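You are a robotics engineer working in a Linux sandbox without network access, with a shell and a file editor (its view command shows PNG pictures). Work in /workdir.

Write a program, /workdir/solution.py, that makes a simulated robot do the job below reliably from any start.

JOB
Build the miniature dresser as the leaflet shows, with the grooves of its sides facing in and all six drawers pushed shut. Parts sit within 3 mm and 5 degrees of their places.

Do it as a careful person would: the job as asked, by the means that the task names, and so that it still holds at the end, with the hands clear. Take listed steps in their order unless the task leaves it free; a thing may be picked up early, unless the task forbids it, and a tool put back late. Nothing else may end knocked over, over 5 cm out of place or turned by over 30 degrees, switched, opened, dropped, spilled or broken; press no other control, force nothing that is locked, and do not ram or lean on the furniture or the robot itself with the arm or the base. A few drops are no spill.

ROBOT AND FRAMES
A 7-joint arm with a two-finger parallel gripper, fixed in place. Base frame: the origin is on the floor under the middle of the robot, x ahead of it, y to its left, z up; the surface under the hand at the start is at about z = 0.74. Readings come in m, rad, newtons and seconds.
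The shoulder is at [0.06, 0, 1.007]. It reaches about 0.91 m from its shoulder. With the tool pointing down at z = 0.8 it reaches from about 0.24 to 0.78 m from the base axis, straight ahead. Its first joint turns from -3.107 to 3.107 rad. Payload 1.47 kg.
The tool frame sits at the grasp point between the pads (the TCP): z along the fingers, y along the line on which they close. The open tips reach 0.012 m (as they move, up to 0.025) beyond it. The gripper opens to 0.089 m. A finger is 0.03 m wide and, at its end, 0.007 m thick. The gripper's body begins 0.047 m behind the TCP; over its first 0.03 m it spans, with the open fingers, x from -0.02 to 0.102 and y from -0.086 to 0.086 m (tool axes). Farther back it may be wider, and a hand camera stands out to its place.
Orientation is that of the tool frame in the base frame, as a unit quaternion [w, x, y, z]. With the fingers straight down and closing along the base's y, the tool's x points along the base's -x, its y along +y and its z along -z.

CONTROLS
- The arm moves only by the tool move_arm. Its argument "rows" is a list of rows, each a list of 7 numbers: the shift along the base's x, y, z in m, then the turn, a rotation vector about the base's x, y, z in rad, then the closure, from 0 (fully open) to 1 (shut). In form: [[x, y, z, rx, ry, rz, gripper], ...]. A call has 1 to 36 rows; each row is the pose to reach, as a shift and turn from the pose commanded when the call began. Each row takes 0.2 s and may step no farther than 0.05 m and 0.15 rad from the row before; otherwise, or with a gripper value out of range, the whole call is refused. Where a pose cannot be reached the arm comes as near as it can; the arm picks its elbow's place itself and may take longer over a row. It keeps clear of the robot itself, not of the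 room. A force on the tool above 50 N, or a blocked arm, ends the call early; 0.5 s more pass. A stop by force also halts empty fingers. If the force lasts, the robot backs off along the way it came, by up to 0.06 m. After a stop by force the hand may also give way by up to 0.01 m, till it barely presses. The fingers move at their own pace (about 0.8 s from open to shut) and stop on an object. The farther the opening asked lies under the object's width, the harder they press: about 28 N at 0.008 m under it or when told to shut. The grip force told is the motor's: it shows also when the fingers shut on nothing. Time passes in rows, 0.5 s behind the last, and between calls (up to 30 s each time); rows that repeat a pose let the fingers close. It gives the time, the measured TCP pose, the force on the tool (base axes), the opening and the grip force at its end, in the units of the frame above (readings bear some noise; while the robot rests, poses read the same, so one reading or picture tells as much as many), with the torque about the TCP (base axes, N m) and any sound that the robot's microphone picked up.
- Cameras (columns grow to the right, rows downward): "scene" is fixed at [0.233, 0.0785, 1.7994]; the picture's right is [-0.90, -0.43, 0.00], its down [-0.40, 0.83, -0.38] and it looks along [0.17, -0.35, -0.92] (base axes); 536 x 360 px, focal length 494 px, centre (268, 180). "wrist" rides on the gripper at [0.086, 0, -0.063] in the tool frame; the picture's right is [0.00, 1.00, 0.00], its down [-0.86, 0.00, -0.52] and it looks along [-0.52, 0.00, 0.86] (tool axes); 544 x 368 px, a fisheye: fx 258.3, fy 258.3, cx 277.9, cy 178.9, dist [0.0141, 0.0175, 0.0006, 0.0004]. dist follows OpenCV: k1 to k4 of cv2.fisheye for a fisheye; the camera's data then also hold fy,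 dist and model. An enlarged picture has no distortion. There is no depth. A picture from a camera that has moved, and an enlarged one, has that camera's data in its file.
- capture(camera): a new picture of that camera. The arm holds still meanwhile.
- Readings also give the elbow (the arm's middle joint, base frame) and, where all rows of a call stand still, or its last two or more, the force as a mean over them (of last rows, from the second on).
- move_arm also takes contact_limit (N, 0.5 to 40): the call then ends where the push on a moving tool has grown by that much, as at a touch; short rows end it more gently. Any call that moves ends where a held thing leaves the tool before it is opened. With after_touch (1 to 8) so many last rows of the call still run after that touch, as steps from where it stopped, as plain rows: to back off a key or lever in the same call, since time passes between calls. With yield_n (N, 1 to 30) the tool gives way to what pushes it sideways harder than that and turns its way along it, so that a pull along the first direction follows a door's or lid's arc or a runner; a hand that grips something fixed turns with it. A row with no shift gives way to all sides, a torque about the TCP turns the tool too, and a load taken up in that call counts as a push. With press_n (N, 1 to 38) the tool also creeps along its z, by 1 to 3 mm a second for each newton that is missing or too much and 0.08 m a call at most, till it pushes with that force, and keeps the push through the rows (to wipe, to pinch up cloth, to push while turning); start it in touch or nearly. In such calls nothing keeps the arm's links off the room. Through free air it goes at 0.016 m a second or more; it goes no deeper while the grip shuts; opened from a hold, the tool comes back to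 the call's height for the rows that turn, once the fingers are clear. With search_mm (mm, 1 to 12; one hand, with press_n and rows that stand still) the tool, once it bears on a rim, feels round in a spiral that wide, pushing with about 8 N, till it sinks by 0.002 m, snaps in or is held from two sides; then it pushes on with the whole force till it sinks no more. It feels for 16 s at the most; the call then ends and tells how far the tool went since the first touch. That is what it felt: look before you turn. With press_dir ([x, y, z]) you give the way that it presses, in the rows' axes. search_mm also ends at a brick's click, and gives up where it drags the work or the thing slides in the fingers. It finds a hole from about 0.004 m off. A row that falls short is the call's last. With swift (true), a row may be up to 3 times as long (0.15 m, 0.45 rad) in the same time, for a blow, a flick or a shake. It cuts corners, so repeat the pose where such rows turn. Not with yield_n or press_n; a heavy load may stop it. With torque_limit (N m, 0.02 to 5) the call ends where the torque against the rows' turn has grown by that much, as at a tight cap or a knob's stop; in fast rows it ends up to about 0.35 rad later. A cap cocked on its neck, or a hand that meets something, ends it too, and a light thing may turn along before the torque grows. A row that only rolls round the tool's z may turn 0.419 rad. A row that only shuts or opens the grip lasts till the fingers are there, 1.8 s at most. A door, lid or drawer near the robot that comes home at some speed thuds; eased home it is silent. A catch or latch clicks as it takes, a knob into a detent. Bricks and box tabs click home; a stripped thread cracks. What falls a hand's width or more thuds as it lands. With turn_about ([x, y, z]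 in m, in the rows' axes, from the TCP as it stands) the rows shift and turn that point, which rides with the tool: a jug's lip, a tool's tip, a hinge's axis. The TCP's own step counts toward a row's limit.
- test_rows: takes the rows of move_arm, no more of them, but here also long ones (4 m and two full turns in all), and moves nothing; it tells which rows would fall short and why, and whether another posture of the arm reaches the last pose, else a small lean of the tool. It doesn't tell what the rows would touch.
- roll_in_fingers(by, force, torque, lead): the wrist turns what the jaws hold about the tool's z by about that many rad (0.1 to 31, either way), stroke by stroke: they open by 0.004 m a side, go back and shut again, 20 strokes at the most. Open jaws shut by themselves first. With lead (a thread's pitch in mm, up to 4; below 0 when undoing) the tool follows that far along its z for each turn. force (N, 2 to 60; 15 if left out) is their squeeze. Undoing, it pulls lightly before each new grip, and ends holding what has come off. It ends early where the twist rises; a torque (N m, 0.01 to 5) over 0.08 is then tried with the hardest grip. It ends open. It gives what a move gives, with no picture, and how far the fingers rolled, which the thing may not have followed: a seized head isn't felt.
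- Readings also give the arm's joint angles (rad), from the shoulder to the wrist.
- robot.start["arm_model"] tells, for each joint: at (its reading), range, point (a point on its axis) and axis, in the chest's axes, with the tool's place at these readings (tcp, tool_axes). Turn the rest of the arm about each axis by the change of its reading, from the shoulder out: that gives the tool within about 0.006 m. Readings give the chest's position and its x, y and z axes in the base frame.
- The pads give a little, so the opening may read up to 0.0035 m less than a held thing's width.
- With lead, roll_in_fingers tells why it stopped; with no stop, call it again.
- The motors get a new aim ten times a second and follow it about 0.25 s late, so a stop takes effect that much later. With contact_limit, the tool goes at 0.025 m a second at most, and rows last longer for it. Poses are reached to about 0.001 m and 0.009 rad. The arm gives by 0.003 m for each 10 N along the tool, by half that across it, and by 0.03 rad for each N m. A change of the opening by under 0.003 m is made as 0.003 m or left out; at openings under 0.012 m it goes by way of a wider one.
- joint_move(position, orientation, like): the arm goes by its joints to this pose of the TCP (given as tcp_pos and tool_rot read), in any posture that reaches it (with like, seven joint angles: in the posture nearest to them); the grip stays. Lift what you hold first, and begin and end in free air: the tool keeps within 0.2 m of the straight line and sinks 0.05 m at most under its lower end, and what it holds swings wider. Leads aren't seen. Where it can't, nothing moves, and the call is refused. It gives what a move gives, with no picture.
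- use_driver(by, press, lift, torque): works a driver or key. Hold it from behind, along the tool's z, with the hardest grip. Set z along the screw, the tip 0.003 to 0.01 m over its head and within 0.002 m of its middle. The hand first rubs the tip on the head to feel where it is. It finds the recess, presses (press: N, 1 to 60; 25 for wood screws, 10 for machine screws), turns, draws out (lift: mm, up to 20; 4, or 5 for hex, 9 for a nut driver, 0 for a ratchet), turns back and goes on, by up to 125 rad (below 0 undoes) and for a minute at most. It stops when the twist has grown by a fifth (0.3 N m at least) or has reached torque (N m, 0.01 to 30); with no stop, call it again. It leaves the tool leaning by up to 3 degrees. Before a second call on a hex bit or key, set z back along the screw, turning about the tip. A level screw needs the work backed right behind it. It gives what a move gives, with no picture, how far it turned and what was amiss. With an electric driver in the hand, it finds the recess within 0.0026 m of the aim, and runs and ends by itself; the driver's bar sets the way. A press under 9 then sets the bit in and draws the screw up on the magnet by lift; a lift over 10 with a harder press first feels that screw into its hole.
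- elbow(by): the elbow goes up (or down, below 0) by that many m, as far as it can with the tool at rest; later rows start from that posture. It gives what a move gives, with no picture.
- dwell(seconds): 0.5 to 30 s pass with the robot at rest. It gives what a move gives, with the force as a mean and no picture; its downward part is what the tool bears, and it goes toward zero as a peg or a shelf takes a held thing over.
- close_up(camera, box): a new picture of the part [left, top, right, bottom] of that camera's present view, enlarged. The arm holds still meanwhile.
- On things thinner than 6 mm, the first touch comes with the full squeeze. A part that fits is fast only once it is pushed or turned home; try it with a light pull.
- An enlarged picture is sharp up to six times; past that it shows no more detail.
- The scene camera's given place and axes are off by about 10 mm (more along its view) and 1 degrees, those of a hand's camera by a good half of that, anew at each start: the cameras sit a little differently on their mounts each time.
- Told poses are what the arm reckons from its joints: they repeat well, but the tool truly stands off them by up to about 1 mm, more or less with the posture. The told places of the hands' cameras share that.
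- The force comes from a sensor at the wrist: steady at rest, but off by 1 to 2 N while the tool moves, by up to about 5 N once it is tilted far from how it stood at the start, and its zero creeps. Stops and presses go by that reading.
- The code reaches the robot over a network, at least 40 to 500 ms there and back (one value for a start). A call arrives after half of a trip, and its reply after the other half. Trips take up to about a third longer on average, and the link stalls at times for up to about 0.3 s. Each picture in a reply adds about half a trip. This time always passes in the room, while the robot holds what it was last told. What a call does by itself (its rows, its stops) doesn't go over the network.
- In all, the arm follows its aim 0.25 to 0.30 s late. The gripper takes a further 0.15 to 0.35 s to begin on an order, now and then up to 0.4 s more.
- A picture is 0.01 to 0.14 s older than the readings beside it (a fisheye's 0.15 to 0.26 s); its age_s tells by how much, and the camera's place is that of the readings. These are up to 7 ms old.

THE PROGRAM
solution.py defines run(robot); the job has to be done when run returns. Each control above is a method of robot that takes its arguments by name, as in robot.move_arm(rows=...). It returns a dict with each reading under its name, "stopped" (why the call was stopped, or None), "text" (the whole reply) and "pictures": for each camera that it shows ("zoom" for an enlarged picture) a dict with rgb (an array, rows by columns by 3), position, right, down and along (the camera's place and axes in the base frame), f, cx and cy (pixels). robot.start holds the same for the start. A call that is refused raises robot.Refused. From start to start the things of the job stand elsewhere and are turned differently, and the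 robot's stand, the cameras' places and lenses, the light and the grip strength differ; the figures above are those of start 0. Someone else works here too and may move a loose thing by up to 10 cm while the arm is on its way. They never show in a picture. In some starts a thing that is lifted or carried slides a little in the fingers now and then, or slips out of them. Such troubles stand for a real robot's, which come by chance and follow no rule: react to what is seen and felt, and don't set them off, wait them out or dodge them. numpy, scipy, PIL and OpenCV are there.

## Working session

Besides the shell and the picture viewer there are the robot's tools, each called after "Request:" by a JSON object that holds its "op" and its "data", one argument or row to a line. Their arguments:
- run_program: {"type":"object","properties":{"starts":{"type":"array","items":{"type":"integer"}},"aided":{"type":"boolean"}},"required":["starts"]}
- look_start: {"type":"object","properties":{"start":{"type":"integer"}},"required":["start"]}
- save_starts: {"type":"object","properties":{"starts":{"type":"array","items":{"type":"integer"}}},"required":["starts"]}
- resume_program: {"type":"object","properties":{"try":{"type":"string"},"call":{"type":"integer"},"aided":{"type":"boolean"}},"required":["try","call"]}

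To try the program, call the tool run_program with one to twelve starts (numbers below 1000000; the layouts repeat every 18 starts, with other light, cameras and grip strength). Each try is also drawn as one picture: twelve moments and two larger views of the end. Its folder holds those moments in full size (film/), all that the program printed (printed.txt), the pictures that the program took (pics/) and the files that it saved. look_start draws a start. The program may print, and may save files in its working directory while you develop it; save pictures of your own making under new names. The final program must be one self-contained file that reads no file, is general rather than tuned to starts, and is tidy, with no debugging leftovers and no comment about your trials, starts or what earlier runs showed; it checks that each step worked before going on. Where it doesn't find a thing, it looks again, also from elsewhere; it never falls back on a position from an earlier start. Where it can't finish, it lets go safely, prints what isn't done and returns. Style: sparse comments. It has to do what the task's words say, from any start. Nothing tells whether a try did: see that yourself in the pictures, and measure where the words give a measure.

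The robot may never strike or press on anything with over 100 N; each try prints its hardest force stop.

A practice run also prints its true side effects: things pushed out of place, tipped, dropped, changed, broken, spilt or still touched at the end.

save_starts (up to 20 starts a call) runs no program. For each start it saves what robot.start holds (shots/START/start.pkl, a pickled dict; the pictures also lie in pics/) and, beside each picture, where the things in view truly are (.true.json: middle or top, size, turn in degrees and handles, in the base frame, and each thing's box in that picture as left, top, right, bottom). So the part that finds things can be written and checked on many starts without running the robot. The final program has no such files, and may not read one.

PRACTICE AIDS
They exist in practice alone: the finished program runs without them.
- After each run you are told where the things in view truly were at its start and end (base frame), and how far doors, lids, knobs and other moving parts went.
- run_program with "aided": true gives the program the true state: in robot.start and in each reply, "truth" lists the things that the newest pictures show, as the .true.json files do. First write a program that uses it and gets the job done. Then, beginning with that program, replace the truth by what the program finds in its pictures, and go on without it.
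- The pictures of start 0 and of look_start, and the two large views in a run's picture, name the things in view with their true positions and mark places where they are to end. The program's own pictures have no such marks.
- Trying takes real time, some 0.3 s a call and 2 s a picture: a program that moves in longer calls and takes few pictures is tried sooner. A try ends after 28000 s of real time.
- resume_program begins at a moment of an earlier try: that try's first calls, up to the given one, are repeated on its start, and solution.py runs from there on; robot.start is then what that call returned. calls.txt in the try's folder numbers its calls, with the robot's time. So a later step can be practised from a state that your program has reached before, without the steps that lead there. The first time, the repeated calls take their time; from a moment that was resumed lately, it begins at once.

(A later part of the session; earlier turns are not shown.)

```bash
cd /workdir && cat src/50_bench.py src/60_scout.py
```

```text
# ---------------------------------------------------------------- what stands where

class Bench:
    """The known parts, with clearance checks, routes and measurements.

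    `home` is the dresser's frame as it was first found, and stays with the board. The base is loose, so `site`
    follows it.
    """

    def __init__(self, robot):
        self.robot, self.arm = robot, Arm(robot)
        self.home, self.base, self.parts = np.eye(4), Part(KINDS["base"], np.eye(4)), []
        self.held, self.hold, self.racks, self.stands = None, np.eye(4), np.zeros((0, 3)), []
        self.floor, self.board_hue, self.leaflet = TABLE, None, leaflet(-330, 330, 105)
        self.failed, self.setbacks, self.dice = [], 0, np.random.default_rng(0)

    @property
    def site(self):
        return self.base.pose

    @property
    def board(self):
        return self.home[2, 3] + BOARD * MM

    @property
    def built(self):
        return [self.base] + [p for p in self.parts if p.slot]

    @property
    def loose(self):
        return [p for p in self.parts if not p.slot and p is not self.held]

    def cloud(self, *skip):
        """Points on everything that the hand may meet."""
        sheet = np.linspace(*self.leaflet.edges.swapaxes(0, 1), 40).reshape(-1, 3)
        return np.vstack([apply(self.home, sheet)] + [apply(p.pose, p.kind.bulk.skin) for p in [self.base] + self.parts
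                                                      if p is not self.held and p not in skip])

    def clearance(self, body, pose, cloud):
        corners = apply(inv(self.home) @ pose, body.corners)
        return min(body.distance(apply(inv(pose), cloud)), corners[:, 2].min() / MM - self.floor,
                   DECK.depth(corners).min() / MM, self.leaflet.depth(corners).min() / MM)

    def free(self, tool, cloud):
        """Clearance (mm) of the hand as it is now, and of what it holds, with the tool at this pose."""
        least = self.clearance(Hand.at(self.arm.opening), tool, cloud)
        return min(least, self.clearance(self.held.kind.bulk, tool @ self.hold, cloud)) if self.held else least

    # ------------------------------------------------------------ routes

    def perch(self, tool, joints, height, cloud):
        """A roomy pose at this height, over the given one or beside it, with a free way to it and its posture."""
        rise = max(0.0, self.home[2, 3] + height * MM - tool[2, 3])
        inward = np.r_[(self.arm.chain.shoulder - tool[:3, 3])[:2], 0]
        least, best, most = min(self.free(tool, cloud), 6) - 0.5, None, 0
        for pull in sorted({0, 30 * MM, 0.3 * rise, 0.6 * rise, rise, -0.4 * rise}, key=lambda p: (p < 0, p)):
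            high = frame(pos=pull * inward / norm(inward) + [0, 0, rise]) @ tool
            room = self.free(high, cloud)
            posture = self.arm.chain.solve(high, joints) if room > most else None
            if posture is not None and apart(posture, joints) < 1.2 and all(
                    self.free(between(tool, high, s), cloud) > least for s in np.linspace(0.2, 0.95, 9) ** 2):
                best, most = (high, posture), room + 3
            if most > 28:
                break
        return best

    def route(self, goal, joints, cloud):
        """The lowest roomy way between two perches, else the least tight: its share of the room wanted, its poses
        and its last posture."""
        arm, best = self.arm, (0, None, None)
        for height in (50, 80, 120, 160, 200, 215, 230, 260, 300, 340, 380):
            first = self.perch(arm.aim, arm.joints, height, cloud)
            second = first and self.perch(goal, joints, height, cloud)
            if second:
                way = [first[0], *arm.chain.sweep(first[1], second[1]), second[0]]
                slack = min(self.free(pose, cloud) / (12 + 50 * s * (1 - s))
                            for pose, s in zip(way, np.linspace(0, 1, len(way))))
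                best = max(best, (slack, way, second[1]), key=lambda r: r[0])
                if slack > 1:
                    break
        return best

    def repose(self, joints, cloud):
        """Takes up the planned posture if the arm has strayed from it, high enough for the hand's swing."""
        arm, low = self.arm, self.arm.aim
        swing = arm.chain.line(arm.joints, joints, np.linspace(0, 1, 9))
        for rise in (0, 40, 80, 130) if np.abs(joints - arm.joints).max() > 0.3 else ():
            up = shift(z=rise)
            if min(self.free(up @ pose, cloud) for pose in swing) > 18 and arm.chain.solve(up @ low, joints) is not None:
                if rise:
                    arm.go(up @ low)
                arm.repose(joints)
                if rise:
                    arm.go(low)
                return

    def travel(self, goal, joints, least=0.45):
        """Rises as far as needed, swings over, and comes down to the goal."""
        arm, cloud = self.arm, self.cloud()
        if apart(joints, arm.joints) > 0.35 or any(
                self.free(between(arm.aim, goal, s), cloud) < 8 for s in np.linspace(0, 1, 8)):
            slack, way, posture = self.route(goal, joints, cloud)
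            if slack < least:
                raise Trouble("there is no free way")
            if not arm.move((way[0], 30), *((pose, 48 if slack > 1 else 14) for pose in way)):
                raise Trouble(f"the arm was stopped on its way ({arm.stopped or 'out of reach'})")
            self.repose(posture, cloud)
        if not np.allclose(arm.aim, goal):
            arm.go(goal)

    def vantage(self, point, distance, side, lean):
        """The tool's pose from which the camera looks at the point from this far."""
        rot = (self.home @ turn("z", side) @ DOWN @ turn("y", -lean))[:3, :3]
        return frame(rot, point - rot @ (CAMERA @ shift(z=distance))[:3, 3])

    def posture(self, goal):
        found = self.arm.chain.postures(goal)
        return min(found, key=lambda q: 4 * abs(q[2]) + np.abs(q - self.arm.joints).max()) if found else None

    def visit(self, goals):
        """Goes to the first of these poses that can be reached in free air."""
        cloud = self.cloud()
        for goal in goals:
            joints = self.posture(goal) if self.free(goal, cloud) > 15 else None
            if joints is not None and abs(joints[2]) < 0.5 and 0.8 < joints[3] < 2.8:
                try:
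                    self.travel(goal, joints, 0.8)
                    return True
                except Trouble:
                    pass
        return False

    def overlook(self, point, distance):
        """Brings the camera over a point, as upright as the reach allows and with little turning."""
        goals = [(tilt, self.vantage(point, distance, side, tilt - 31))
                 for tilt in (0, 10, 20, 30, 42) for side in range(0, 360, 30)]
        goals.sort(key=lambda g: 5 * g[0] + gap(self.arm.aim, g[1])[1])
        return self.visit(goal for _, goal in goals)

    # ------------------------------------------------------------ measurements

    def covers(self, view, part):
        """The bodies that may hide this part in the view."""
        camera, eye, found = inv(view.pose), view.pose[:3, 3], []
        ray = part.centre - eye
        for other in ([] if part.kind is self.base.kind else [self.base]) + self.parts:
            share = np.clip((other.centre - eye) @ ray / (ray @ ray), 0, 1)
            if other is not part and (norm(eye + share * ray - other.centre)
                                      < other.kind.bulk.radius + share * part.kind.bulk.radius):
                found.append((other.kind.bulk, camera @ other.pose))
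        if view.tool is not None:
            found.append((Hand.at(view.opening).shown, camera @ view.tool))
        return found

    def fit(self, parts, views, pivot, sigma, shape=None):
        """Fits these parts, as one rigid group, to the views; `motion` is how far they were off."""
        sigma = np.r_[spread(*sigma), [0.7 * MM] * 2 * len(views) * (len(views) > 1)]
        sights = [(view, shape or part.kind.bulk,
                   lambda d, k=6 + 2 * i, a=inv(view.pose) @ pivot, b=inv(pivot) @ part.pose:
                   frame(pos=np.r_[d[k:k + 2], 0, 0, 0][:3]) @ a @ twist(d) @ b,
                   self.covers(view, part)) for i, view in enumerate(views) for part in parts]
        fit = Fit(sights, sigma)
        fit.motion = pivot @ twist(fit.d) @ inv(pivot)
        return fit

    def measure(self, part, views, sigma, shape=None):
        """Fits one part, with its doubts given in the dresser's axes."""
        fit = self.fit([part], views, frame(self.site[:3, :3], part.centre), sigma, shape)
        fit.pose = fit.motion @ part.pose
        return fit

    def study(self, part, view, pivot, sigma):
        """Fits one part to a view from the hand.

        Of a thin part that is seen edge on, the long edges fix its plane, and the short ones its place within that.
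        """
        was, within = part.pose, np.array([True, False, True, False, True, False])
        if part.kind.thin and abs(was[:3, 1] @ pivot[:3, 1]) > 0.7:
            part.pose = self.fit([part], [view], pivot, np.where(within, 0.1, sigma)).motion @ was
            fit = self.fit([part], [view], pivot, np.where(within, sigma, 0.1), part.kind.shape.stressed(0.1, 3, 0.1))
        else:
            fit = self.fit([part], [view], pivot, sigma)
        fit.pose, part.pose = fit.motion @ part.pose, was
        return fit

    def calibrate(self):
        """Looks at the base from all round, to learn its pose and how the camera truly sits on the hand."""
        views, seen = [], []
        for side, lean in ((90, -28), (45, 12), (0, -25), (-45, 12), (-90, -28), (-135, -10), (135, -10), (180, -28)):
            if len(views) < 5 and self.visit([self.vantage(self.home[:3, 3], 240, side, lean)]):
                view = self.arm.look_at(self.base.corners, 20)
                fit = self.measure(self.base, [view], (7, 7, 5, 1, 1, 1.5))
                if fit.support > 0.55:
                    views.append(view)
                    seen.append(apply(inv(view.pose) @ fit.pose, BASE.corners))
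                    self.home = self.base.pose = level(between(self.home, fit.pose, 1 / len(views)))
        if len(views) < 3:
            raise Trouble("the base can't be seen well")
        home = self.home
        sigma = np.concatenate([spread(10, 10, 10, 0.1, 0.1, 3), spread(6, 6, 6, 0.7, 0.7, 0.7)]
                               + [spread(0.25, 0.25, 0.25, 0.04, 0.04, 0.04)] * len(views))
        sights = [(view, BASE, lambda d, v=view, k=12 + 6 * i:
                   inv(v.mounted(twist(d[6:12] + d[k:k + 6]))) @ home @ twist(d[:6]), self.covers(view, self.base))
                  for i, view in enumerate(views)]

        def misses(x):
            pixels = [v.pixels(apply(pose(x * sigma), BASE.corners)) - v.pixels(corners)
                      for (v, _, pose, _), corners in zip(sights, seen)]
            return np.r_[np.ravel(pixels), x]

        fit = Fit(sights, sigma, least_squares(misses, 0 * sigma).x * sigma, search=False)
        self.home = self.base.pose = home @ twist(fit.d[:6])
        self.arm.mount = twist(fit.d[6:12])

    def follow(self, place):
        """Slides the dresser, with all that is fitted to it, over the board to this pose."""
        moved = level(inv(self.site) @ place)
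        moved[2, 3] = 0
        motion = self.site @ moved @ inv(self.site)
        for part in self.built:
            part.pose = motion @ part.pose

    def match(self, view, slot):
        """Fits the dresser's carcass, as far as it stood before this slot's turn, to a view."""
        parts = [p for p in self.built if not p.slot or not (p.slot.slides or p.slot is slot)]
        pivot = self.site @ slot.at(slot.stroke / 2)
        fit = widen(lambda sigma: self.fit(parts, [view], pivot, sigma),
                    (1.5, 1.5, 0.5, 0.1, 0.1, 0.6), (0.62, 0.04, (6, 6, 0.5, 0.1, 0.1, 3)))
        fit.pose = fit.motion @ self.site
        return fit


# ---------------------------------------------------------------- looking for the parts

SURE = 0.56


class Scout(Bench):
    """Finds the base and the loose parts."""

    STATIONS = ([(x, 5) for x in (-340, -155, 30, 215, 400)] + [(x, -150) for x in (400, 215, 30, -155, -340)],
                [(x, y) for x, y in zip(np.linspace(-420, 460, 12), itertools.cycle((40, -190)))])

    def find_base(self):
        arm, template = self.arm, Template(BASE, UPRIGHT)
        room, start = shift(z=WORKTOP - TABLE), arm.pose
        self.floor = min(275, (start[2, 3] - room[2, 3]) / MM - 45)
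        views = [View(self.robot.start["pictures"]["scene"]), arm.view(self.robot.start["pictures"]["wrist"])]
        shoulder, (x, y, _) = frame(pos=arm.chain.shoulder), start[:3, 3] - arm.chain.shoulder
        for heading in (0, 40, -40, 75, -75, 0):
            guesses = [g for v in views for g in Chart([v], room, ((-300, 860), (-860, 860)), 4).find(template, 2)]
            for score, pose in sorted(guesses, key=lambda g: -g[0])[:3]:
                self.home = self.base.pose = pose
                if score > 0.28 and self.overlook(pose[:3, 3], 420) and self.confirm_base(template):
                    self.floor = ABOVE_ALL
                    return
            self.visit([shoulder @ turn("z", heading - np.arctan2(y, x) / DEG) @ inv(shoulder) @ start])
            views = [View(self.robot.capture(camera="scene")["pictures"]["scene"]), arm.look()]
        raise Trouble("the dresser's base wasn't found")

    def confirm_base(self, template):
        view = self.arm.look_at(self.base.corners, 50)
        pose = Chart([view], self.home, ((-160, 160), (-160, 160))).find(template, 1)[0][1]
        # The guess may be off by the width of a mortise.
        guesses = [Part(self.base.kind, pose @ shift(x) @ turn("z", angle)) for x in (0, -9, 9) for angle in (0, 180)]
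        best = max((self.measure(guess, [view], (3, 3, 8, 0.5, 0.5, 1.5)) for guess in guesses), key=lambda f: f.support)
        if best.support > 0.65:
            self.home = self.base.pose = level(best.pose)
        return best.support > 0.65

    def find_dresser(self, slot):
        """Looks for the dresser round its last place, in case it has been pushed away."""
        if not self.overlook(self.base.centre, 380):
            return
        view, was = self.arm.look_at(self.base.corners, 120), self.site
        topped = any(p.kind.name == "top" for p in self.built)
        template = Template(TOP, UPRIGHT, HEIGHT - BOARD) if topped else Template(BASE, UPRIGHT)
        fits = []
        for pose in [was] + [pose for _, pose in Chart([view], was, ((-130, 130), (-130, 130))).find(template, 3)]:
            self.follow(pose if pose[:3, 0] @ was[:3, 0] > 0 else pose @ turn("z", 180))
            fits.append(self.match(view, slot))
        best = max(fits, key=lambda f: f.support)
        self.follow(best.pose if best.support > 0.5 else was)

    def survey(self, spots):
        views = []
        for x, y in spots:
            if self.overlook(apply(self.home, np.array([x, y, BOARD]) * MM), 310):
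                if self.arm.opening < 85:
                    self.arm.grip(89)
                views.append(self.arm.look())
        return views

    def get_bearings(self, views):
        """Learns the board's hue in this light, and where the foot of the leaflet's white sheet stands."""
        board = np.random.default_rng(0).uniform(DECK.points.min(axis=0), DECK.points.max(axis=0), (500, 3))
        board[:, 2] = BOARD * MM
        self.board_hue = np.median(self.hues(self.base, board, views), axis=0)
        x, y = np.meshgrid(np.arange(-400, 400, 4.0), np.arange(100, 170, 2.0))
        points, votes = apply(self.home, np.stack([x, y, 0 * x + TABLE], axis=-1).reshape(-1, 3) * MM), 0
        for view in views:
            pixels = view.project(points).reshape(*x.shape, 2)
            _, green, blue = np.moveaxis(view.sample(pixels) + 4, -1, 0)
            white = (np.log(green / blue) < self.board_hue[1] - 0.12) & (green > 45)
            votes = votes + view.within(pixels) * np.where(white, 1, -1)
        columns = (votes > 0).sum(axis=0) > 1
        xs, feet = x[0, columns], y[(votes > 0).argmax(axis=0)[columns], 0]
        if len(xs) > 80:
            slope, foot = theilslopes(feet, xs, method="joint")[:2]
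            xs = xs[np.abs(feet - foot - slope * xs) < 5]
            if np.ptp(xs) > 400:
                self.leaflet = leaflet(xs[0] - 10, xs[-1] + 10, (foot + slope * xs).min() - 4)

    # ------------------------------------------------------------ judging a guess

    def hidden(self, part, eye, pose=None):
        """The share of a part that the others hide from the eye, where it lies or at this pose."""
        points = apply(part.pose if pose is None else pose, part.kind.shape.skin[::7])
        hidden = np.zeros(len(points), bool)
        for other in [self.base] + self.parts:
            if other is not part and norm(other.centre - points.mean(axis=0)) < 0.2:
                back = inv(other.pose)
                hidden |= other.kind.shape.hides(apply(back, eye), apply(back, points))
        return hidden.mean()

    def showing(self, part, views, share=0.5):
        """The views that take in this share of a part, and in which little stands before it."""
        return [v for v in views
                if v.within(v.project(part.corners)).mean() > share and self.hidden(part, v.pose[:3, 3]) < 0.6]

    def hues(self, part, points, views):
        """The hues that the views show at these points of a part."""
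        colours = [np.zeros((0, 3))]
        for view in views:
            seen = apply(inv(view.pose) @ part.pose, points)
            pixels = view.pixels(seen)
            shown = view.within(pixels)
            for body, pose in self.covers(view, part):
                back = inv(pose)
                shown &= ~body.hides(back[:3, 3], apply(back, seen))
            if shown.any():
                colours.append(view.sample(pixels[shown, None])[:, 0])
        return -np.diff(np.log(np.vstack(colours) + 4), axis=1)

    def likeness(self, part, views):
        """How well the part's picture agrees with its wood, from 0 to 1."""
        middle, doubt = part.kind.wood
        off = (self.hues(part, part.kind.shape.core, views) - self.board_hue - middle) / doubt
        return np.exp(-0.5 * (off ** 2).sum(axis=1)).sum() / max(1, len(off))

    def steady(self, part):
        """True if a part's middle lies over the points where it may bear on the board, a rack or other things."""
        skin, angles = apply(part.pose, part.kind.shape.skin), np.arange(12) * 30 * DEG
        bearing = ((skin[:, 2] < self.board + 14 * MM) | (self.leaflet.depth(apply(inv(self.home), skin)) < 5 * MM)
                   | (cKDTree(self.cloud(part)).query(skin)[0] < 7 * MM))
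        reach = (skin[bearing] - part.centre)[:, :2] @ [np.cos(angles), np.sin(angles)]
        return reach.max(axis=0, initial=-1).min() > -4 * MM

    def judge(self, part, views):
        """Fits a guess to the views, allowing for a tilt if need be, and gives its quality.

        The standing back gets an allowance, as its rack hides one of its long edges.
        """
        views = self.showing(part, views)
        if not views:
            return 0.0
        fit = widen(lambda sigma: self.measure(part, views, sigma), (2, 2, 2, 2, 2, 3), (0.65, 0.08, (2, 2, 6, 9, 9, 3)))
        part.pose = fit.pose
        allowance = 0.7 if not self.steady(part) else 1.18 if part.kind.name == "back" and abs(part.pose[2, 1]) < 0.5 else 1
        return allowance * (fit.support + fit.balance) / 2 * min(1.0, 0.5 + self.likeness(part, views))

    @staticmethod
    def underside(pose, views):
        """True if a drawer should show its hollow in this pose, but no view finds a change of shade inside its rim."""
        steps = []
        for view in views:
            eye = apply(inv(pose), view.pose[:3, 3])
            if eye[2] > 0.45 * norm(eye):
                shades = np.log(view.sample(view.project(apply(pose, RIM)).reshape(-1, 2, 2)).mean(axis=2) + 4)
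                steps.append(np.abs(np.diff(shades)).mean())
        return max(steps, default=1) < 0.18

    def identify(self, part, views, margin=0.0):
        """Makes the part whichever of its look-alikes the views bear out best. True if it stays as it was."""
        kind, pose, options = part.kind, part.pose, []
        for part.kind, turned in itertools.product(kind.twins, kind.turns):
            part.pose = pose @ turned
            fit = self.measure(part, views, (1.2, 1.2, 1.2, 1.5, 1.5, 1.5))
            unchanged = part.kind is kind and any(np.allclose(turned, same) for same in kind.same)
            refuted = kind.name == "drawer" and self.underside(fit.pose, views)
            options.append((fit.evidence + margin * unchanged - 100 * refuted, unchanged, part.kind, fit.pose))
        _, unchanged, part.kind, part.pose = max(options, key=lambda o: o[0])
        return unchanged

    def inspect(self, part, views, doubtful):
        """Adds the views that a guess lacks: both faces of what stands on edge, a closer one of what is in doubt."""
        thin = part.pose[:3, np.argmin(part.kind.shape.size)]
        for normal in (thin, -thin) if abs(thin[2]) < 0.5 else ():
            rays = [v.pose[:3, 3] - part.centre for v in self.showing(part, views, 0.9)]
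            if not any(0.28 < normal @ ray / norm(ray) < 0.7 for ray in rays):
                x, y, _ = normal @ self.home[:3, :3]
                if self.visit(self.vantage(part.centre, 280, np.arctan2(x, -y) / DEG + swing, tilt - 31)
                              for tilt in (26, 18) for swing in (20, -20, 45, -45)):
                    views.append(self.arm.look_at(part.corners, 50))
        if doubtful and self.overlook(part.centre, 260):
            views.append(self.arm.look_at(part.corners, 25))

    # ------------------------------------------------------------ searching

    def lacking(self, kind):
        return sum(p.kind is kind for p in self.parts) < kind.count

    def overlaps(self, part):
        """True if a guess lies within a known part, or on the leaflet, which shows likenesses of the parts."""
        core = apply(part.pose, part.kind.shape.core)
        return np.mean(self.leaflet.depth(apply(inv(self.home), core)) < -4 * MM) > 0.25 or any(
            np.mean([s.depth(apply(inv(other.pose), core)) < 1.2 * MM for s in other.kind.shape.solids], axis=1).sum() > 0.2
            for other in [self.base] + self.parts if norm(other.centre - part.centre) < 0.1)

    def search(self, views, area, guesses):
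        """Adds the parts that are lacking, from these guesses and from what the views show in the area."""
        chart = Chart(views, self.home, area, 2.5)
        # A doubtful guess at a part's usual rest has to wait, and compete with those at its other rests.
        for rests, least in ((slice(0, 1), SURE), (slice(1, None), 0.38)):
            fresh = [Part(kind, pose) for kind in KINDS.values() if self.lacking(kind)
                     for rest in kind.rests[rests] for _, pose in chart.find(Template(kind.bulk, *rest), 20)]
            guesses += [(self.judge(part, views), part) for part in fresh
                        if not self.overlaps(part) and self.likeness(part, views) > 0.18]
            for quality, part in sorted(guesses, key=lambda g: -g[0]):
                if quality < least or self.overlaps(part) or not any(map(self.lacking, part.kind.twins)):
                    continue
                self.inspect(part, views, quality < SURE)
                self.identify(part, self.showing(part, views))
                if self.lacking(part.kind) and self.judge(part, views) > 0.47:
                    self.parts.append(part)

    def review(self, count, centre=None):
        """Looks round a place, then everywhere, until it is known where so many parts lie."""
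        self.floor, rounds = ABOVE_ALL, list(self.STATIONS)
        if centre is not None:
            x, y, _ = apply(inv(self.home), centre) / MM
            rounds.insert(0, [(x - 65, y + 40), (x + 65, y + 40), (x, y - 70)])
            rounds = [np.clip(spots + self.dice.normal(0, 12, np.shape(spots)), (-440, -210), (480, 50))
                      for spots in rounds]
        for spots in rounds:
            views = self.survey(spots)
            if not views:
                continue
            if self.board_hue is None:
                self.get_bearings(views)
            known = [(self.judge(part, views), part) for part in self.loose if self.showing(part, views, 0.95)]
            doubts = [(quality, part) for quality, part in known if quality < SURE]
            for _, part in doubts:
                self.parts.remove(part)
            low, high = np.clip([np.min(spots, axis=0) - 150, np.max(spots, axis=0) + 150], (-560, -270), (580, 150))
            self.search(views, list(zip(low, high)), doubts)
            if len(self.parts) >= count:
                break
        self.floor = TABLE

    def note_racks(self):
        """Racks stay behind where the parts were found."""
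        for part in self.parts:
            if part.kind.name in RACKS:
                angle, apart, length, height = RACKS[part.kind.name]
                points = apply(part.pose, part.kind.shape.skin)
                x, y, _ = points[points[:, 2] < points[:, 2].min() + 12 * MM].mean(axis=0)
                rack = frame(level(part.pose)[:3, :3], (x, y, self.board)) @ turn("z", angle)
                bars = itertools.product(np.add.outer((-apart, apart), (-3.7, 0, 3.7)).flat,
                                         np.linspace(*pm(length), length // 2), (1, height / 2, height))
                self.racks = np.vstack([self.racks, apply(rack, np.array(list(bars)) * MM)])
```

```bash
cd /workdir && cat src/65_plan.py
```

```text
# ---------------------------------------------------------------- choosing how to take and bring a part

class Pick:
    """A way to take a part: its pose (of those that look alike), the grasp, and the room at each finger."""

    def __init__(self, part, pose, grasp, room, cost):
        self.part, self.grasp, self.room, self.cost = part, grasp, room, cost
        self.joints, self.hold, self.slid, self.rack = None, inv(grasp.pose), False, None
        self.aim(pose)

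    def aim(self, pose):
        self.pose, self.tool = pose, pose @ self.grasp.pose

    def legs(self):
        """The tool's way in, up to where it grips."""
        return [(self.tool @ shift(z=-45), 10), (self.tool, 5)]

    def stations(self):
        return [self.tool @ shift(z=-STANDOFF), self.tool, shift(z=25) @ self.tool]


class Hook(Pick):
    """A pick of a fallen back: the lower finger goes under its rim at a slope, and raises it about its far edge."""

    def __init__(self, part, pose, rim, hand, slope, board):
        (self.rim, self.across), self.hand, self.slope, self.board = rim, hand, slope, board
        self.full = 22 - 11 * abs(hand[0, 2])
        super().__init__(part, pose, Grasp(self.rim @ shift(z=self.full) @ hand @ shift(z=-tip(4)), 4), 13, 0)

    def aim(self, pose):
        """The finger goes as far under the rim as the board allows."""
        self.pose, self.bite = pose, 0.0
        spare = (apply(self.phase(0)[1], Hand.at(4 + 2 * self.room).corners)[:, 2].min() - self.board) / MM
        self.bite = min(self.full - 9, (spare - 1) / np.sin(self.slope * DEG))
        self.inward = (pose @ self.rim)[:3, 2] * [1, 1, 0]
        self.tool = shift(*(-5 * self.inward)) @ self.phase(0)[1]

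    def phase(self, share):
        """The back's and the tool's poses at this share of the way up."""
        hinge, opening = self.rim @ shift(0, -2, self.across), 4 + 2 * self.room
        start = np.arcsin(-(self.pose @ hinge)[2, 2]) / DEG
        angle, drop = share * max(0.0, 65 - start), apply(self.pose, BACK.corners)[:, 2].min() - self.board
        pose = frame(pos=(0, 0, -share * max(0.0, drop))) @ self.pose @ hinge @ turn("x", angle)
        return pose @ inv(hinge), (pose @ shift(z=-self.across) @ turn("x", max(7.0, self.slope - start - angle))
                                   @ shift(0, opening / 2, self.bite + share * (self.full - self.bite)) @ self.hand
                                   @ shift(z=-tip(opening)))

    def legs(self):
        arc = [(shift(*(3 * (1 - s) * self.inward)) @ self.phase(s)[1], 3 if s else 2) for s in np.linspace(0, 1, 9)]
        return [(self.tool @ shift(z=-25), 8), (self.tool, 2)] + arc

    def stations(self):
        return [self.tool @ shift(z=-STANDOFF), self.tool, self.phase(0.5)[1], self.phase(1)[1]]


Way = collections.namedtuple("Way", "joints cost stop")


def tight(clearance):
    return max(0.0, 5 - clearance) ** 2 / 8


def awkward(q):
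    return abs(q[2]) + 2 * max(0, 0.9 - q[3]) + 2 * max(0, q[3] - 2.7) + 2 * max(0, abs(q[6]) - 2.7)


def shortest(passes, ends, pitch=10, limit=260):
    """The shortest path over a grid (mm) from its middle to an end, by cells that can be passed; empty if none."""
    queue, seen = [(0.0, [(0, 0)])], {(0, 0)}
    while queue:
        length, path = heapq.heappop(queue)
        if length > pitch and ends(path[-1]):
            return path[1:]
        for step in itertools.product((0, -pitch, pitch), repeat=2):
            cell = (path[-1][0] + step[0], path[-1][1] + step[1])
            if cell not in seen and length < limit:
                seen.add(cell)
                if passes(cell):
                    heapq.heappush(queue, (length + norm(step), path + [cell]))
    return []


class Planner(Scout):
    def strain(self, poses):
        """A posture that carries the tool through these poses, with its cost; None if there is none."""
        best = None
        for first in self.arm.chain.postures(poses[0]):
            path = [first] + [self.arm.chain.solve(pose, first) for pose in poses[1:]]
            if all(q is not None and apart(q, first) < 1.2 for q in path):
                cost = 0.15 * apart(first, self.arm.joints) + max(map(awkward, path))
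                if best is None or cost < best.cost:
                    best = Way(first, cost, 0)
        return best

    def way_in(self, slot, part, grasp, need):
        """How to fit a part that is held like this; None if it can't be done."""
        cloud, first = self.cloud(part), self.site @ slot.approach @ grasp.pose
        shut, wide = Hand.at(grasp.width), Hand.at(grasp.width + 8)
        if self.hidden(part, (first @ CAMERA)[:3, 3], self.site @ slot.approach) > 0.3:
            return None
        for stop in slot.stops:
            last = self.site @ slot.at(stop) @ grasp.pose
            coming = [between(first, last, s) for s in (0, 0.5, 1)]
            leaving = coming if slot.slides else [last @ shift(z=-back) for back in (0, 15, 35)]
            clear = min(self.clearance(hand, pose, cloud) for hand, poses in ((shut, coming), (wide, leaving))
                        for pose in poses)
            way = self.strain([first, last, shift(z=25) @ first]) if clear > need else None
            if way:
                return Way(way.joints, way.cost + tight(clear) + 0.1 * (stop - slot.stops[0]), stop)
        return None

    def way_down(self, part, pose, grasp):
        """How to set down a part that is held like this; None if it can't be done."""
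        cloud, tool = self.cloud(part), pose @ grasp.pose
        clear = min(self.clearance(Hand.at(grasp.width + more), tool @ shift(z=-back), cloud)
                    for more, back in ((0, 0), (8, 0), (8, 25)))
        return self.strain([shift(z=25) @ tool, tool, tool @ shift(z=-STANDOFF)]) if clear > 0.8 else None

    def raised(self, part, pose, grasp):
        """The grasp, moved up until the fingers clear what the part lies on; None if too little is left to hold."""
        rise = 1.7 - self.clearance(Hand.at(grasp.width), pose @ grasp.pose, np.zeros((0, 3)))
        if rise <= 0:
            return grasp
        moved = inv(pose) @ shift(z=rise) @ pose @ grasp.pose
        x, y, z = apply(inv(moved), part.kind.shape.points).T / MM
        held = (np.abs(x) < 14) & (y > grasp.width / 2 - 1.5) & (np.abs(z - tip(grasp.width) + 10) < 9)
        return Grasp(moved, grasp.width, grasp.cost + rise / 10) if held.sum() >= 5 else None

    def picks(self, part, grasps):
        """The ways to take this part with a clear hand, whether in reach or not."""
        cloud, others = self.cloud(), self.cloud(part)
        for same, grasp in itertools.product(part.kind.same, grasps):
            pose = part.pose @ same
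            grasp = (pose @ grasp.pose)[2, 2] < -0.6 and self.raised(part, pose, grasp)
            if not grasp:
                continue
            tool = pose @ grasp.pose
            clear, room = max((min(self.clearance(Hand.at(grasp.width + 2 * room), tool @ shift(z=-back), cloud)
                                   for back in (0, 25)), room) for room in (9, 7, 5, 3.5))
            clear = min(clear, self.clearance(Hand.at(grasp.width), tool, others))
            if clear > 1.5 and self.clearance(Hand.at(grasp.width + 4), tool, cloud) > 1:
                pick = Pick(part, pose, grasp, room, grasp.cost + tight(clear))
                pick.cost += self.risk(pick)
                yield pick

    def risk(self, pick):
        """What speaks against a pick: a hidden part, a rack where the fingers go, and failures of its like."""
        eye = (pick.tool @ shift(z=-STANDOFF) @ CAMERA)[:3, 3]
        rack = Hand.at(pick.grasp.width + 2 * pick.room).distance(apply(inv(pick.tool), self.racks))
        near = [angle for length, angle in (gap(pick.tool, other) for other in self.failed) if length < 8]
        if rack < -1.5 or sum(angle < 4 for angle in near) > 1:
            return np.inf
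        return 2 * (self.hidden(pick.part, eye) + (rack < 0.5)) + sum(2 if angle < 4 else 1 for angle in near)

    def choose(self, picks, onward):
        """The cheapest pick in reach for which there is a way onward."""
        best = None
        for pick in sorted(picks, key=lambda p: p.cost):
            if pick.cost >= (best.cost if best else np.inf):
                break
            way = self.strain(pick.stations())
            then = way and onward(pick)
            if then:
                pick.joints, pick.cost = way.joints, pick.cost + way.cost + then.cost
                best = pick if best is None or pick.cost < best.cost else best
        return best

    def blockers(self, slot, grasp=None):
        """The loose parts that lie where a part would come in, or the hand that holds it so."""
        bodies = [(slot.kind.bulk, pose) for pose in (slot.approach, slot.at(slot.stroke))]
        if grasp and slot.slides:
            bodies += [(Hand.at(grasp.width + 8), pose @ grasp.pose) for pose in (slot.approach, slot.at(slot.stops[0]))]
        return [p for p in self.loose if any(
            body.distance(apply(inv(self.site @ pose) @ p.pose, p.kind.bulk.skin)) < 5 for body, pose in bodies)]

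    def plan(self, slot, parts):
        blockers = self.blockers(slot)
        picks = [pick for part in parts if all(b is part for b in blockers)
                 for pick in self.picks(part, slot.kind.grasps)]
        need = 0.5 - 0.8 * min(self.setbacks, 3)
        return self.choose(picks, lambda pick: self.way_in(slot, pick.part, pick.grasp, need))

    def plan_flat(self, rails):
        return self.choose([pick for rail in rails for pick in self.picks(rail, FLAT)],
                           lambda pick: self.way_down(pick.part, self.site @ LEDGE, pick.grasp))

    def hooks(self, back):
        """The ways to raise a fallen back with a clear hand."""
        cloud, hand = self.cloud(back), Hand.at(30)
        low = np.vstack([cloud, self.racks])
        poses = [pose for same in back.kind.same if (pose := back.pose @ same)[2, 1] > 0]
        for pose, rim, skew, side, slope in itertools.product(poses, RIMS, SKEWS, (0, 180), (28, 33, 40, 48)):
            hook = Hook(back, pose, rim, turn("y", skew) @ turn("z", side), slope, self.board)
            grip = hook.bite + 22 - hook.full
            if grip > 4 and all(self.clearance(hand, tool, low) > 0.3 for tool in (hook.tool, hook.phase(0)[1])):
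                way = [hook.phase(share) for share in (0.3, 0.65, 1)] + [(pose, hook.tool @ shift(z=-STANDOFF))]
                if all(self.clearance(hand, tool, cloud) > 4 and BACK.distance(apply(inv(at), cloud)) > -1.5
                       for at, tool in way):
                    off = abs(apply(inv(rim[0]), BACK.middle)[0]) / (60 * MM)
                    hook.cost = off + abs(skew) / 40 + 12 / (grip * np.cos(slope * DEG)) + self.risk(hook)
                    yield hook

    def way_to_rack(self, pick):
        """How to stand a fallen part in an empty rack; None if it can't be done."""
        part, kind, ways = pick.part, pick.part.kind, []
        cloud, turns = self.cloud(part), kind.same + [kind.turned("z", 180)] * (len(kind.same) == 1)
        for stand, turned, along in itertools.product(self.stands, turns, (0, 20, -20) if kind.thin else (0,)):
            pose = stand.pose @ shift(x=along) @ turned
            tool = pose @ pick.grasp.pose
            if (stand.kind is kind and tool[2, 2] < -0.6 and kind.bulk.distance(apply(inv(pose), cloud)) > 2
                    and Hand.at(pick.grasp.width + 8).distance(apply(inv(tool), self.racks)) > 3
                    and (way := self.way_down(part, pose, pick.grasp))):
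                ways.append((Way(way.joints, way.cost + abs(along) / 40, 0), pose))
        if not ways:
            return None
        way, pose = min(ways, key=lambda w: w[0].cost)
        pick.rack = pose, way.joints
        return way

    def plan_rack(self, parts):
        """A pick of a fallen part that lets it be stood in a rack, from where it can be taken well."""
        fallen = [part for part in parts if abs(part.pose[2, 2]) < 0.95 and any(s.kind is part.kind for s in self.stands)]
        picks = [pick for part in fallen for pick in self.picks(part, part.kind.grasps)]
        return (self.choose(picks, self.way_to_rack)
                or self.choose([hook for part in fallen if part.kind.thin for hook in self.hooks(part)], self.way_to_rack))

    def free_places(self, part, taken, may_stay):
        """Spots on the open board, the handiest first."""
        spots = np.array([(x, y) for x in range(-360, 391, 15) for y in range(-185, 61, 15) if abs(x) > 135 or y < -165])
        points = apply(self.home, np.c_[spots, np.zeros(len(spots))] * MM)
        room = taken.query(points[:, :2])[0] / MM
        reach, way = norm(points[:, :2] - self.arm.chain.shoulder[:2], axis=1), norm(points - part.centre, axis=1)
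        found = []
        for k in np.argsort(8 * np.abs(reach - 0.48) + (45 + part.kind.bulk.radius / MM - room).clip(0) / 20 + way):
            if room[k] > 52 and (may_stay or way[k] > 0.07) and all(norm(spots[k] - other) > 50 for other in found):
                found.append(spots[k])
        return found[:6]

    @staticmethod
    def stages(part):
        """The ways to set a part down that a turn of the hand allows and that leave it no worse, the best first."""
        ups = np.array([(part.pose @ same)[2, :3] for same in part.kind.same])
        stages = [(rot, grasps) for rot, grasps in STAGES.get(part.kind.name, ())
                  if rot[2, 2] > ups[:, 2].max() - 0.7 and (ups @ rot[2, :3]).max() > -0.5]
        return sorted(stages, key=lambda stage: -2 * stage[0][2, 2] - (ups @ stage[0][2, :3]).max())

    @staticmethod
    def from_above(part):
        """Upright grasps across a part, however it lies."""
        shape, found = part.kind.bulk, []
        for k, along, side in itertools.product(range(3), (0, -0.22, 0.22), (90, 270)):
            axis = part.pose[:3, k] * shape.size[k] * MM
            tool = frame(pos=part.centre + along * axis) @ turn("z", np.arctan2(axis[1], axis[0]) / DEG + side) @ DOWN
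            x, y, z = apply(inv(tool) @ part.pose, shape.skin).T / MM
            y, z = y[np.abs(x) < 15], z[np.abs(x) < 15]
            depth = min(z.max(), z.min() + 30)
            low, high = y[z <= depth].min(), y[z <= depth].max()
            if abs(part.pose[2, k]) < 0.7 and high - low < 70:
                tool = tool @ shift(0, (low + high) / 2, depth - tip(high - low))
                found.append(Grasp(inv(part.pose) @ tool, high - low, 3 * abs(along)))
        return found

    def plan_stage(self, part, grasps, stages):
        """A pick and a resting pose on the open board, by one of these grasps and stages."""
        taken = cKDTree(np.vstack([self.cloud(part), self.racks])[:, :2])
        for rot, then in stages:
            rest = resting(part.kind.bulk, rot)
            shallow = (self.raised(part, self.home @ shift(y=-150) @ rest, grasp) for grasp in grasps)
            picks = list(self.picks(part, list(filter(None, shallow))))
            for spot in self.free_places(part, taken, bool(then)) if picks else ():
                goals = [self.home @ shift(*spot) @ turn("z", yaw) @ rest for yaw in range(0, 360, 30)]
                costs = [(self.prospect(part, goal, then) if then else gap(part.pose, goal)[1], goal) for goal in goals
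                         if taken.query(apply(goal, part.kind.bulk.skin)[:, :2])[0].min() > 14 * MM]
                for _, goal in sorted((c for c in costs if c[0] < np.inf), key=lambda c: c[0]):
                    if pick := self.choose(map(copy.copy, picks), lambda p: self.way_down(part, goal, p.grasp)):
                        return pick, goal
        return None

    def prospect(self, part, pose, grasps):
        """What it would cost to take the part at this pose."""
        was, part.pose = part.pose, pose
        best = self.choose(self.picks(part, grasps), lambda pick: Way(None, 0, 0))
        part.pose = was
        return best.cost if best else np.inf

    def presses(self, part, face):
        """The ways to set both fingertips on this face of a part, whose x runs along the part."""
        cloud, hand, (_, wide, long) = self.cloud(part), Hand.at(PRESS), np.sort(part.kind.shape.size)
        spots = [(x, y) for x in (0, -0.2, 0.2, -0.38, 0.38) for y in ((0, -0.2, 0.2) if wide > 40 else (0,))]
        for (x, y), side, lean in itertools.product(spots, range(0, 360, 30), (0, 20, -20, 40, -40, 55, -55)):
            tool = (face @ shift(x * long, y * wide) @ turn("z", side) @ DOWN @ turn("y", -lean)
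                    @ shift(-15 * np.sign(lean), 0, -tip(PRESS)))
            if self.clearance(hand, tool, cloud) > 1 and (clear := min(
                    hand.distance(apply(inv(tool @ shift(z=-back)), cloud)) for back in (0, 25, 50))) > 2:
                pick = Pick(part, part.pose, Grasp(inv(part.pose) @ tool, PRESS), 0, 4 * np.hypot(x, y) + abs(lean) / 40)
                pick.cost += tight(clear) + self.risk(pick)
                yield pick

    def plan_drag(self, part, grasps):
        """A press on a flat part that is hemmed in, with a way to slide it to where one of these grasps takes it."""
        bulk, cloud, size = part.kind.bulk, self.cloud(part), part.kind.shape.size
        along, up = part.pose[:3, np.argmax(size)], part.pose[:3, np.argmin(size)]
        up = up * np.sign(up[2])
        middle = frame(np.c_[along, np.cross(up, along), up], part.centre)
        sink = (part.centre[2] - self.board) / MM - size.min() / 2
        flat = shift(z=-sink) @ level(middle) @ inv(middle) @ part.pose
        # It can slide off what it lies on, but not on to anything else.
        solid = np.vstack([cloud, self.racks])
        reach = np.repeat([MM, 20 * MM * (sink > 3)], [len(cloud), len(self.racks)])
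        ahead = solid[np.min([s.depth(apply(inv(flat), solid)) for s in bulk.solids], axis=0) > reach]

        def motion(cell):
            return shift(*(self.site[:3, :2] @ cell))

        def inset(pose):
            x, y, _ = apply(inv(self.home) @ pose, bulk.middle)
            return -DECK.depth(np.array([x, y, (BOARD - 30) * MM])) / MM

        @functools.cache
        def passes(cell):
            pose = motion(cell) @ flat
            return bulk.distance(apply(inv(pose), ahead)) > 0 and inset(pose) > min(10, inset(flat)) - 1

        @functools.cache
        def ends(cell):
            pose = motion(cell) @ flat
            return inset(pose) > 25 and bulk.distance(apply(inv(pose), solid)) > 5 and self.prospect(part, pose, grasps) < 4

        def onward(pick):
            def clear(cell):
                return self.clearance(Hand.at(PRESS), shift(z=-max(sink, 0)) @ motion(cell) @ pick.tool, cloud) > 1

            path = shortest(lambda cell: passes(cell) and clear(cell), ends)
            pick.motions, pick.goal = list(map(motion, path)), path and motion(path[-1]) @ flat
            way = path and self.strain([pick.tool] + [m @ pick.tool for m in pick.motions[::-4]])
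            return way and Way(None, way.cost + len(path) / 10, 0)

        presses = self.presses(part, middle @ shift(z=size.min() / 2)) if up[2] > 0.85 else ()
        return self.choose(presses, onward)

    def plan_move(self, slot, part):
        """Plans a move after which the part is easier to fit, or is out of the way, or at least can settle."""
        wanted = part.kind is slot.kind
        useful = [g for g in slot.kind.grasps if wanted and (
            self.way_in(slot, part, g, 0.5) or self.way_to_rack(Pick(part, part.pose, g, 0, 0)))]
        stages = [(rot, ([g for g in then if g in useful] or then) if wanted else None) for rot, then in self.stages(part)]
        return (self.plan_stage(part, HANDLES.get(part.kind.name, ()), stages)
                or self.plan_stage(part, self.from_above(part), [(frame((inv(self.home) @ part.pose)[:3, :3]), None)]))
```

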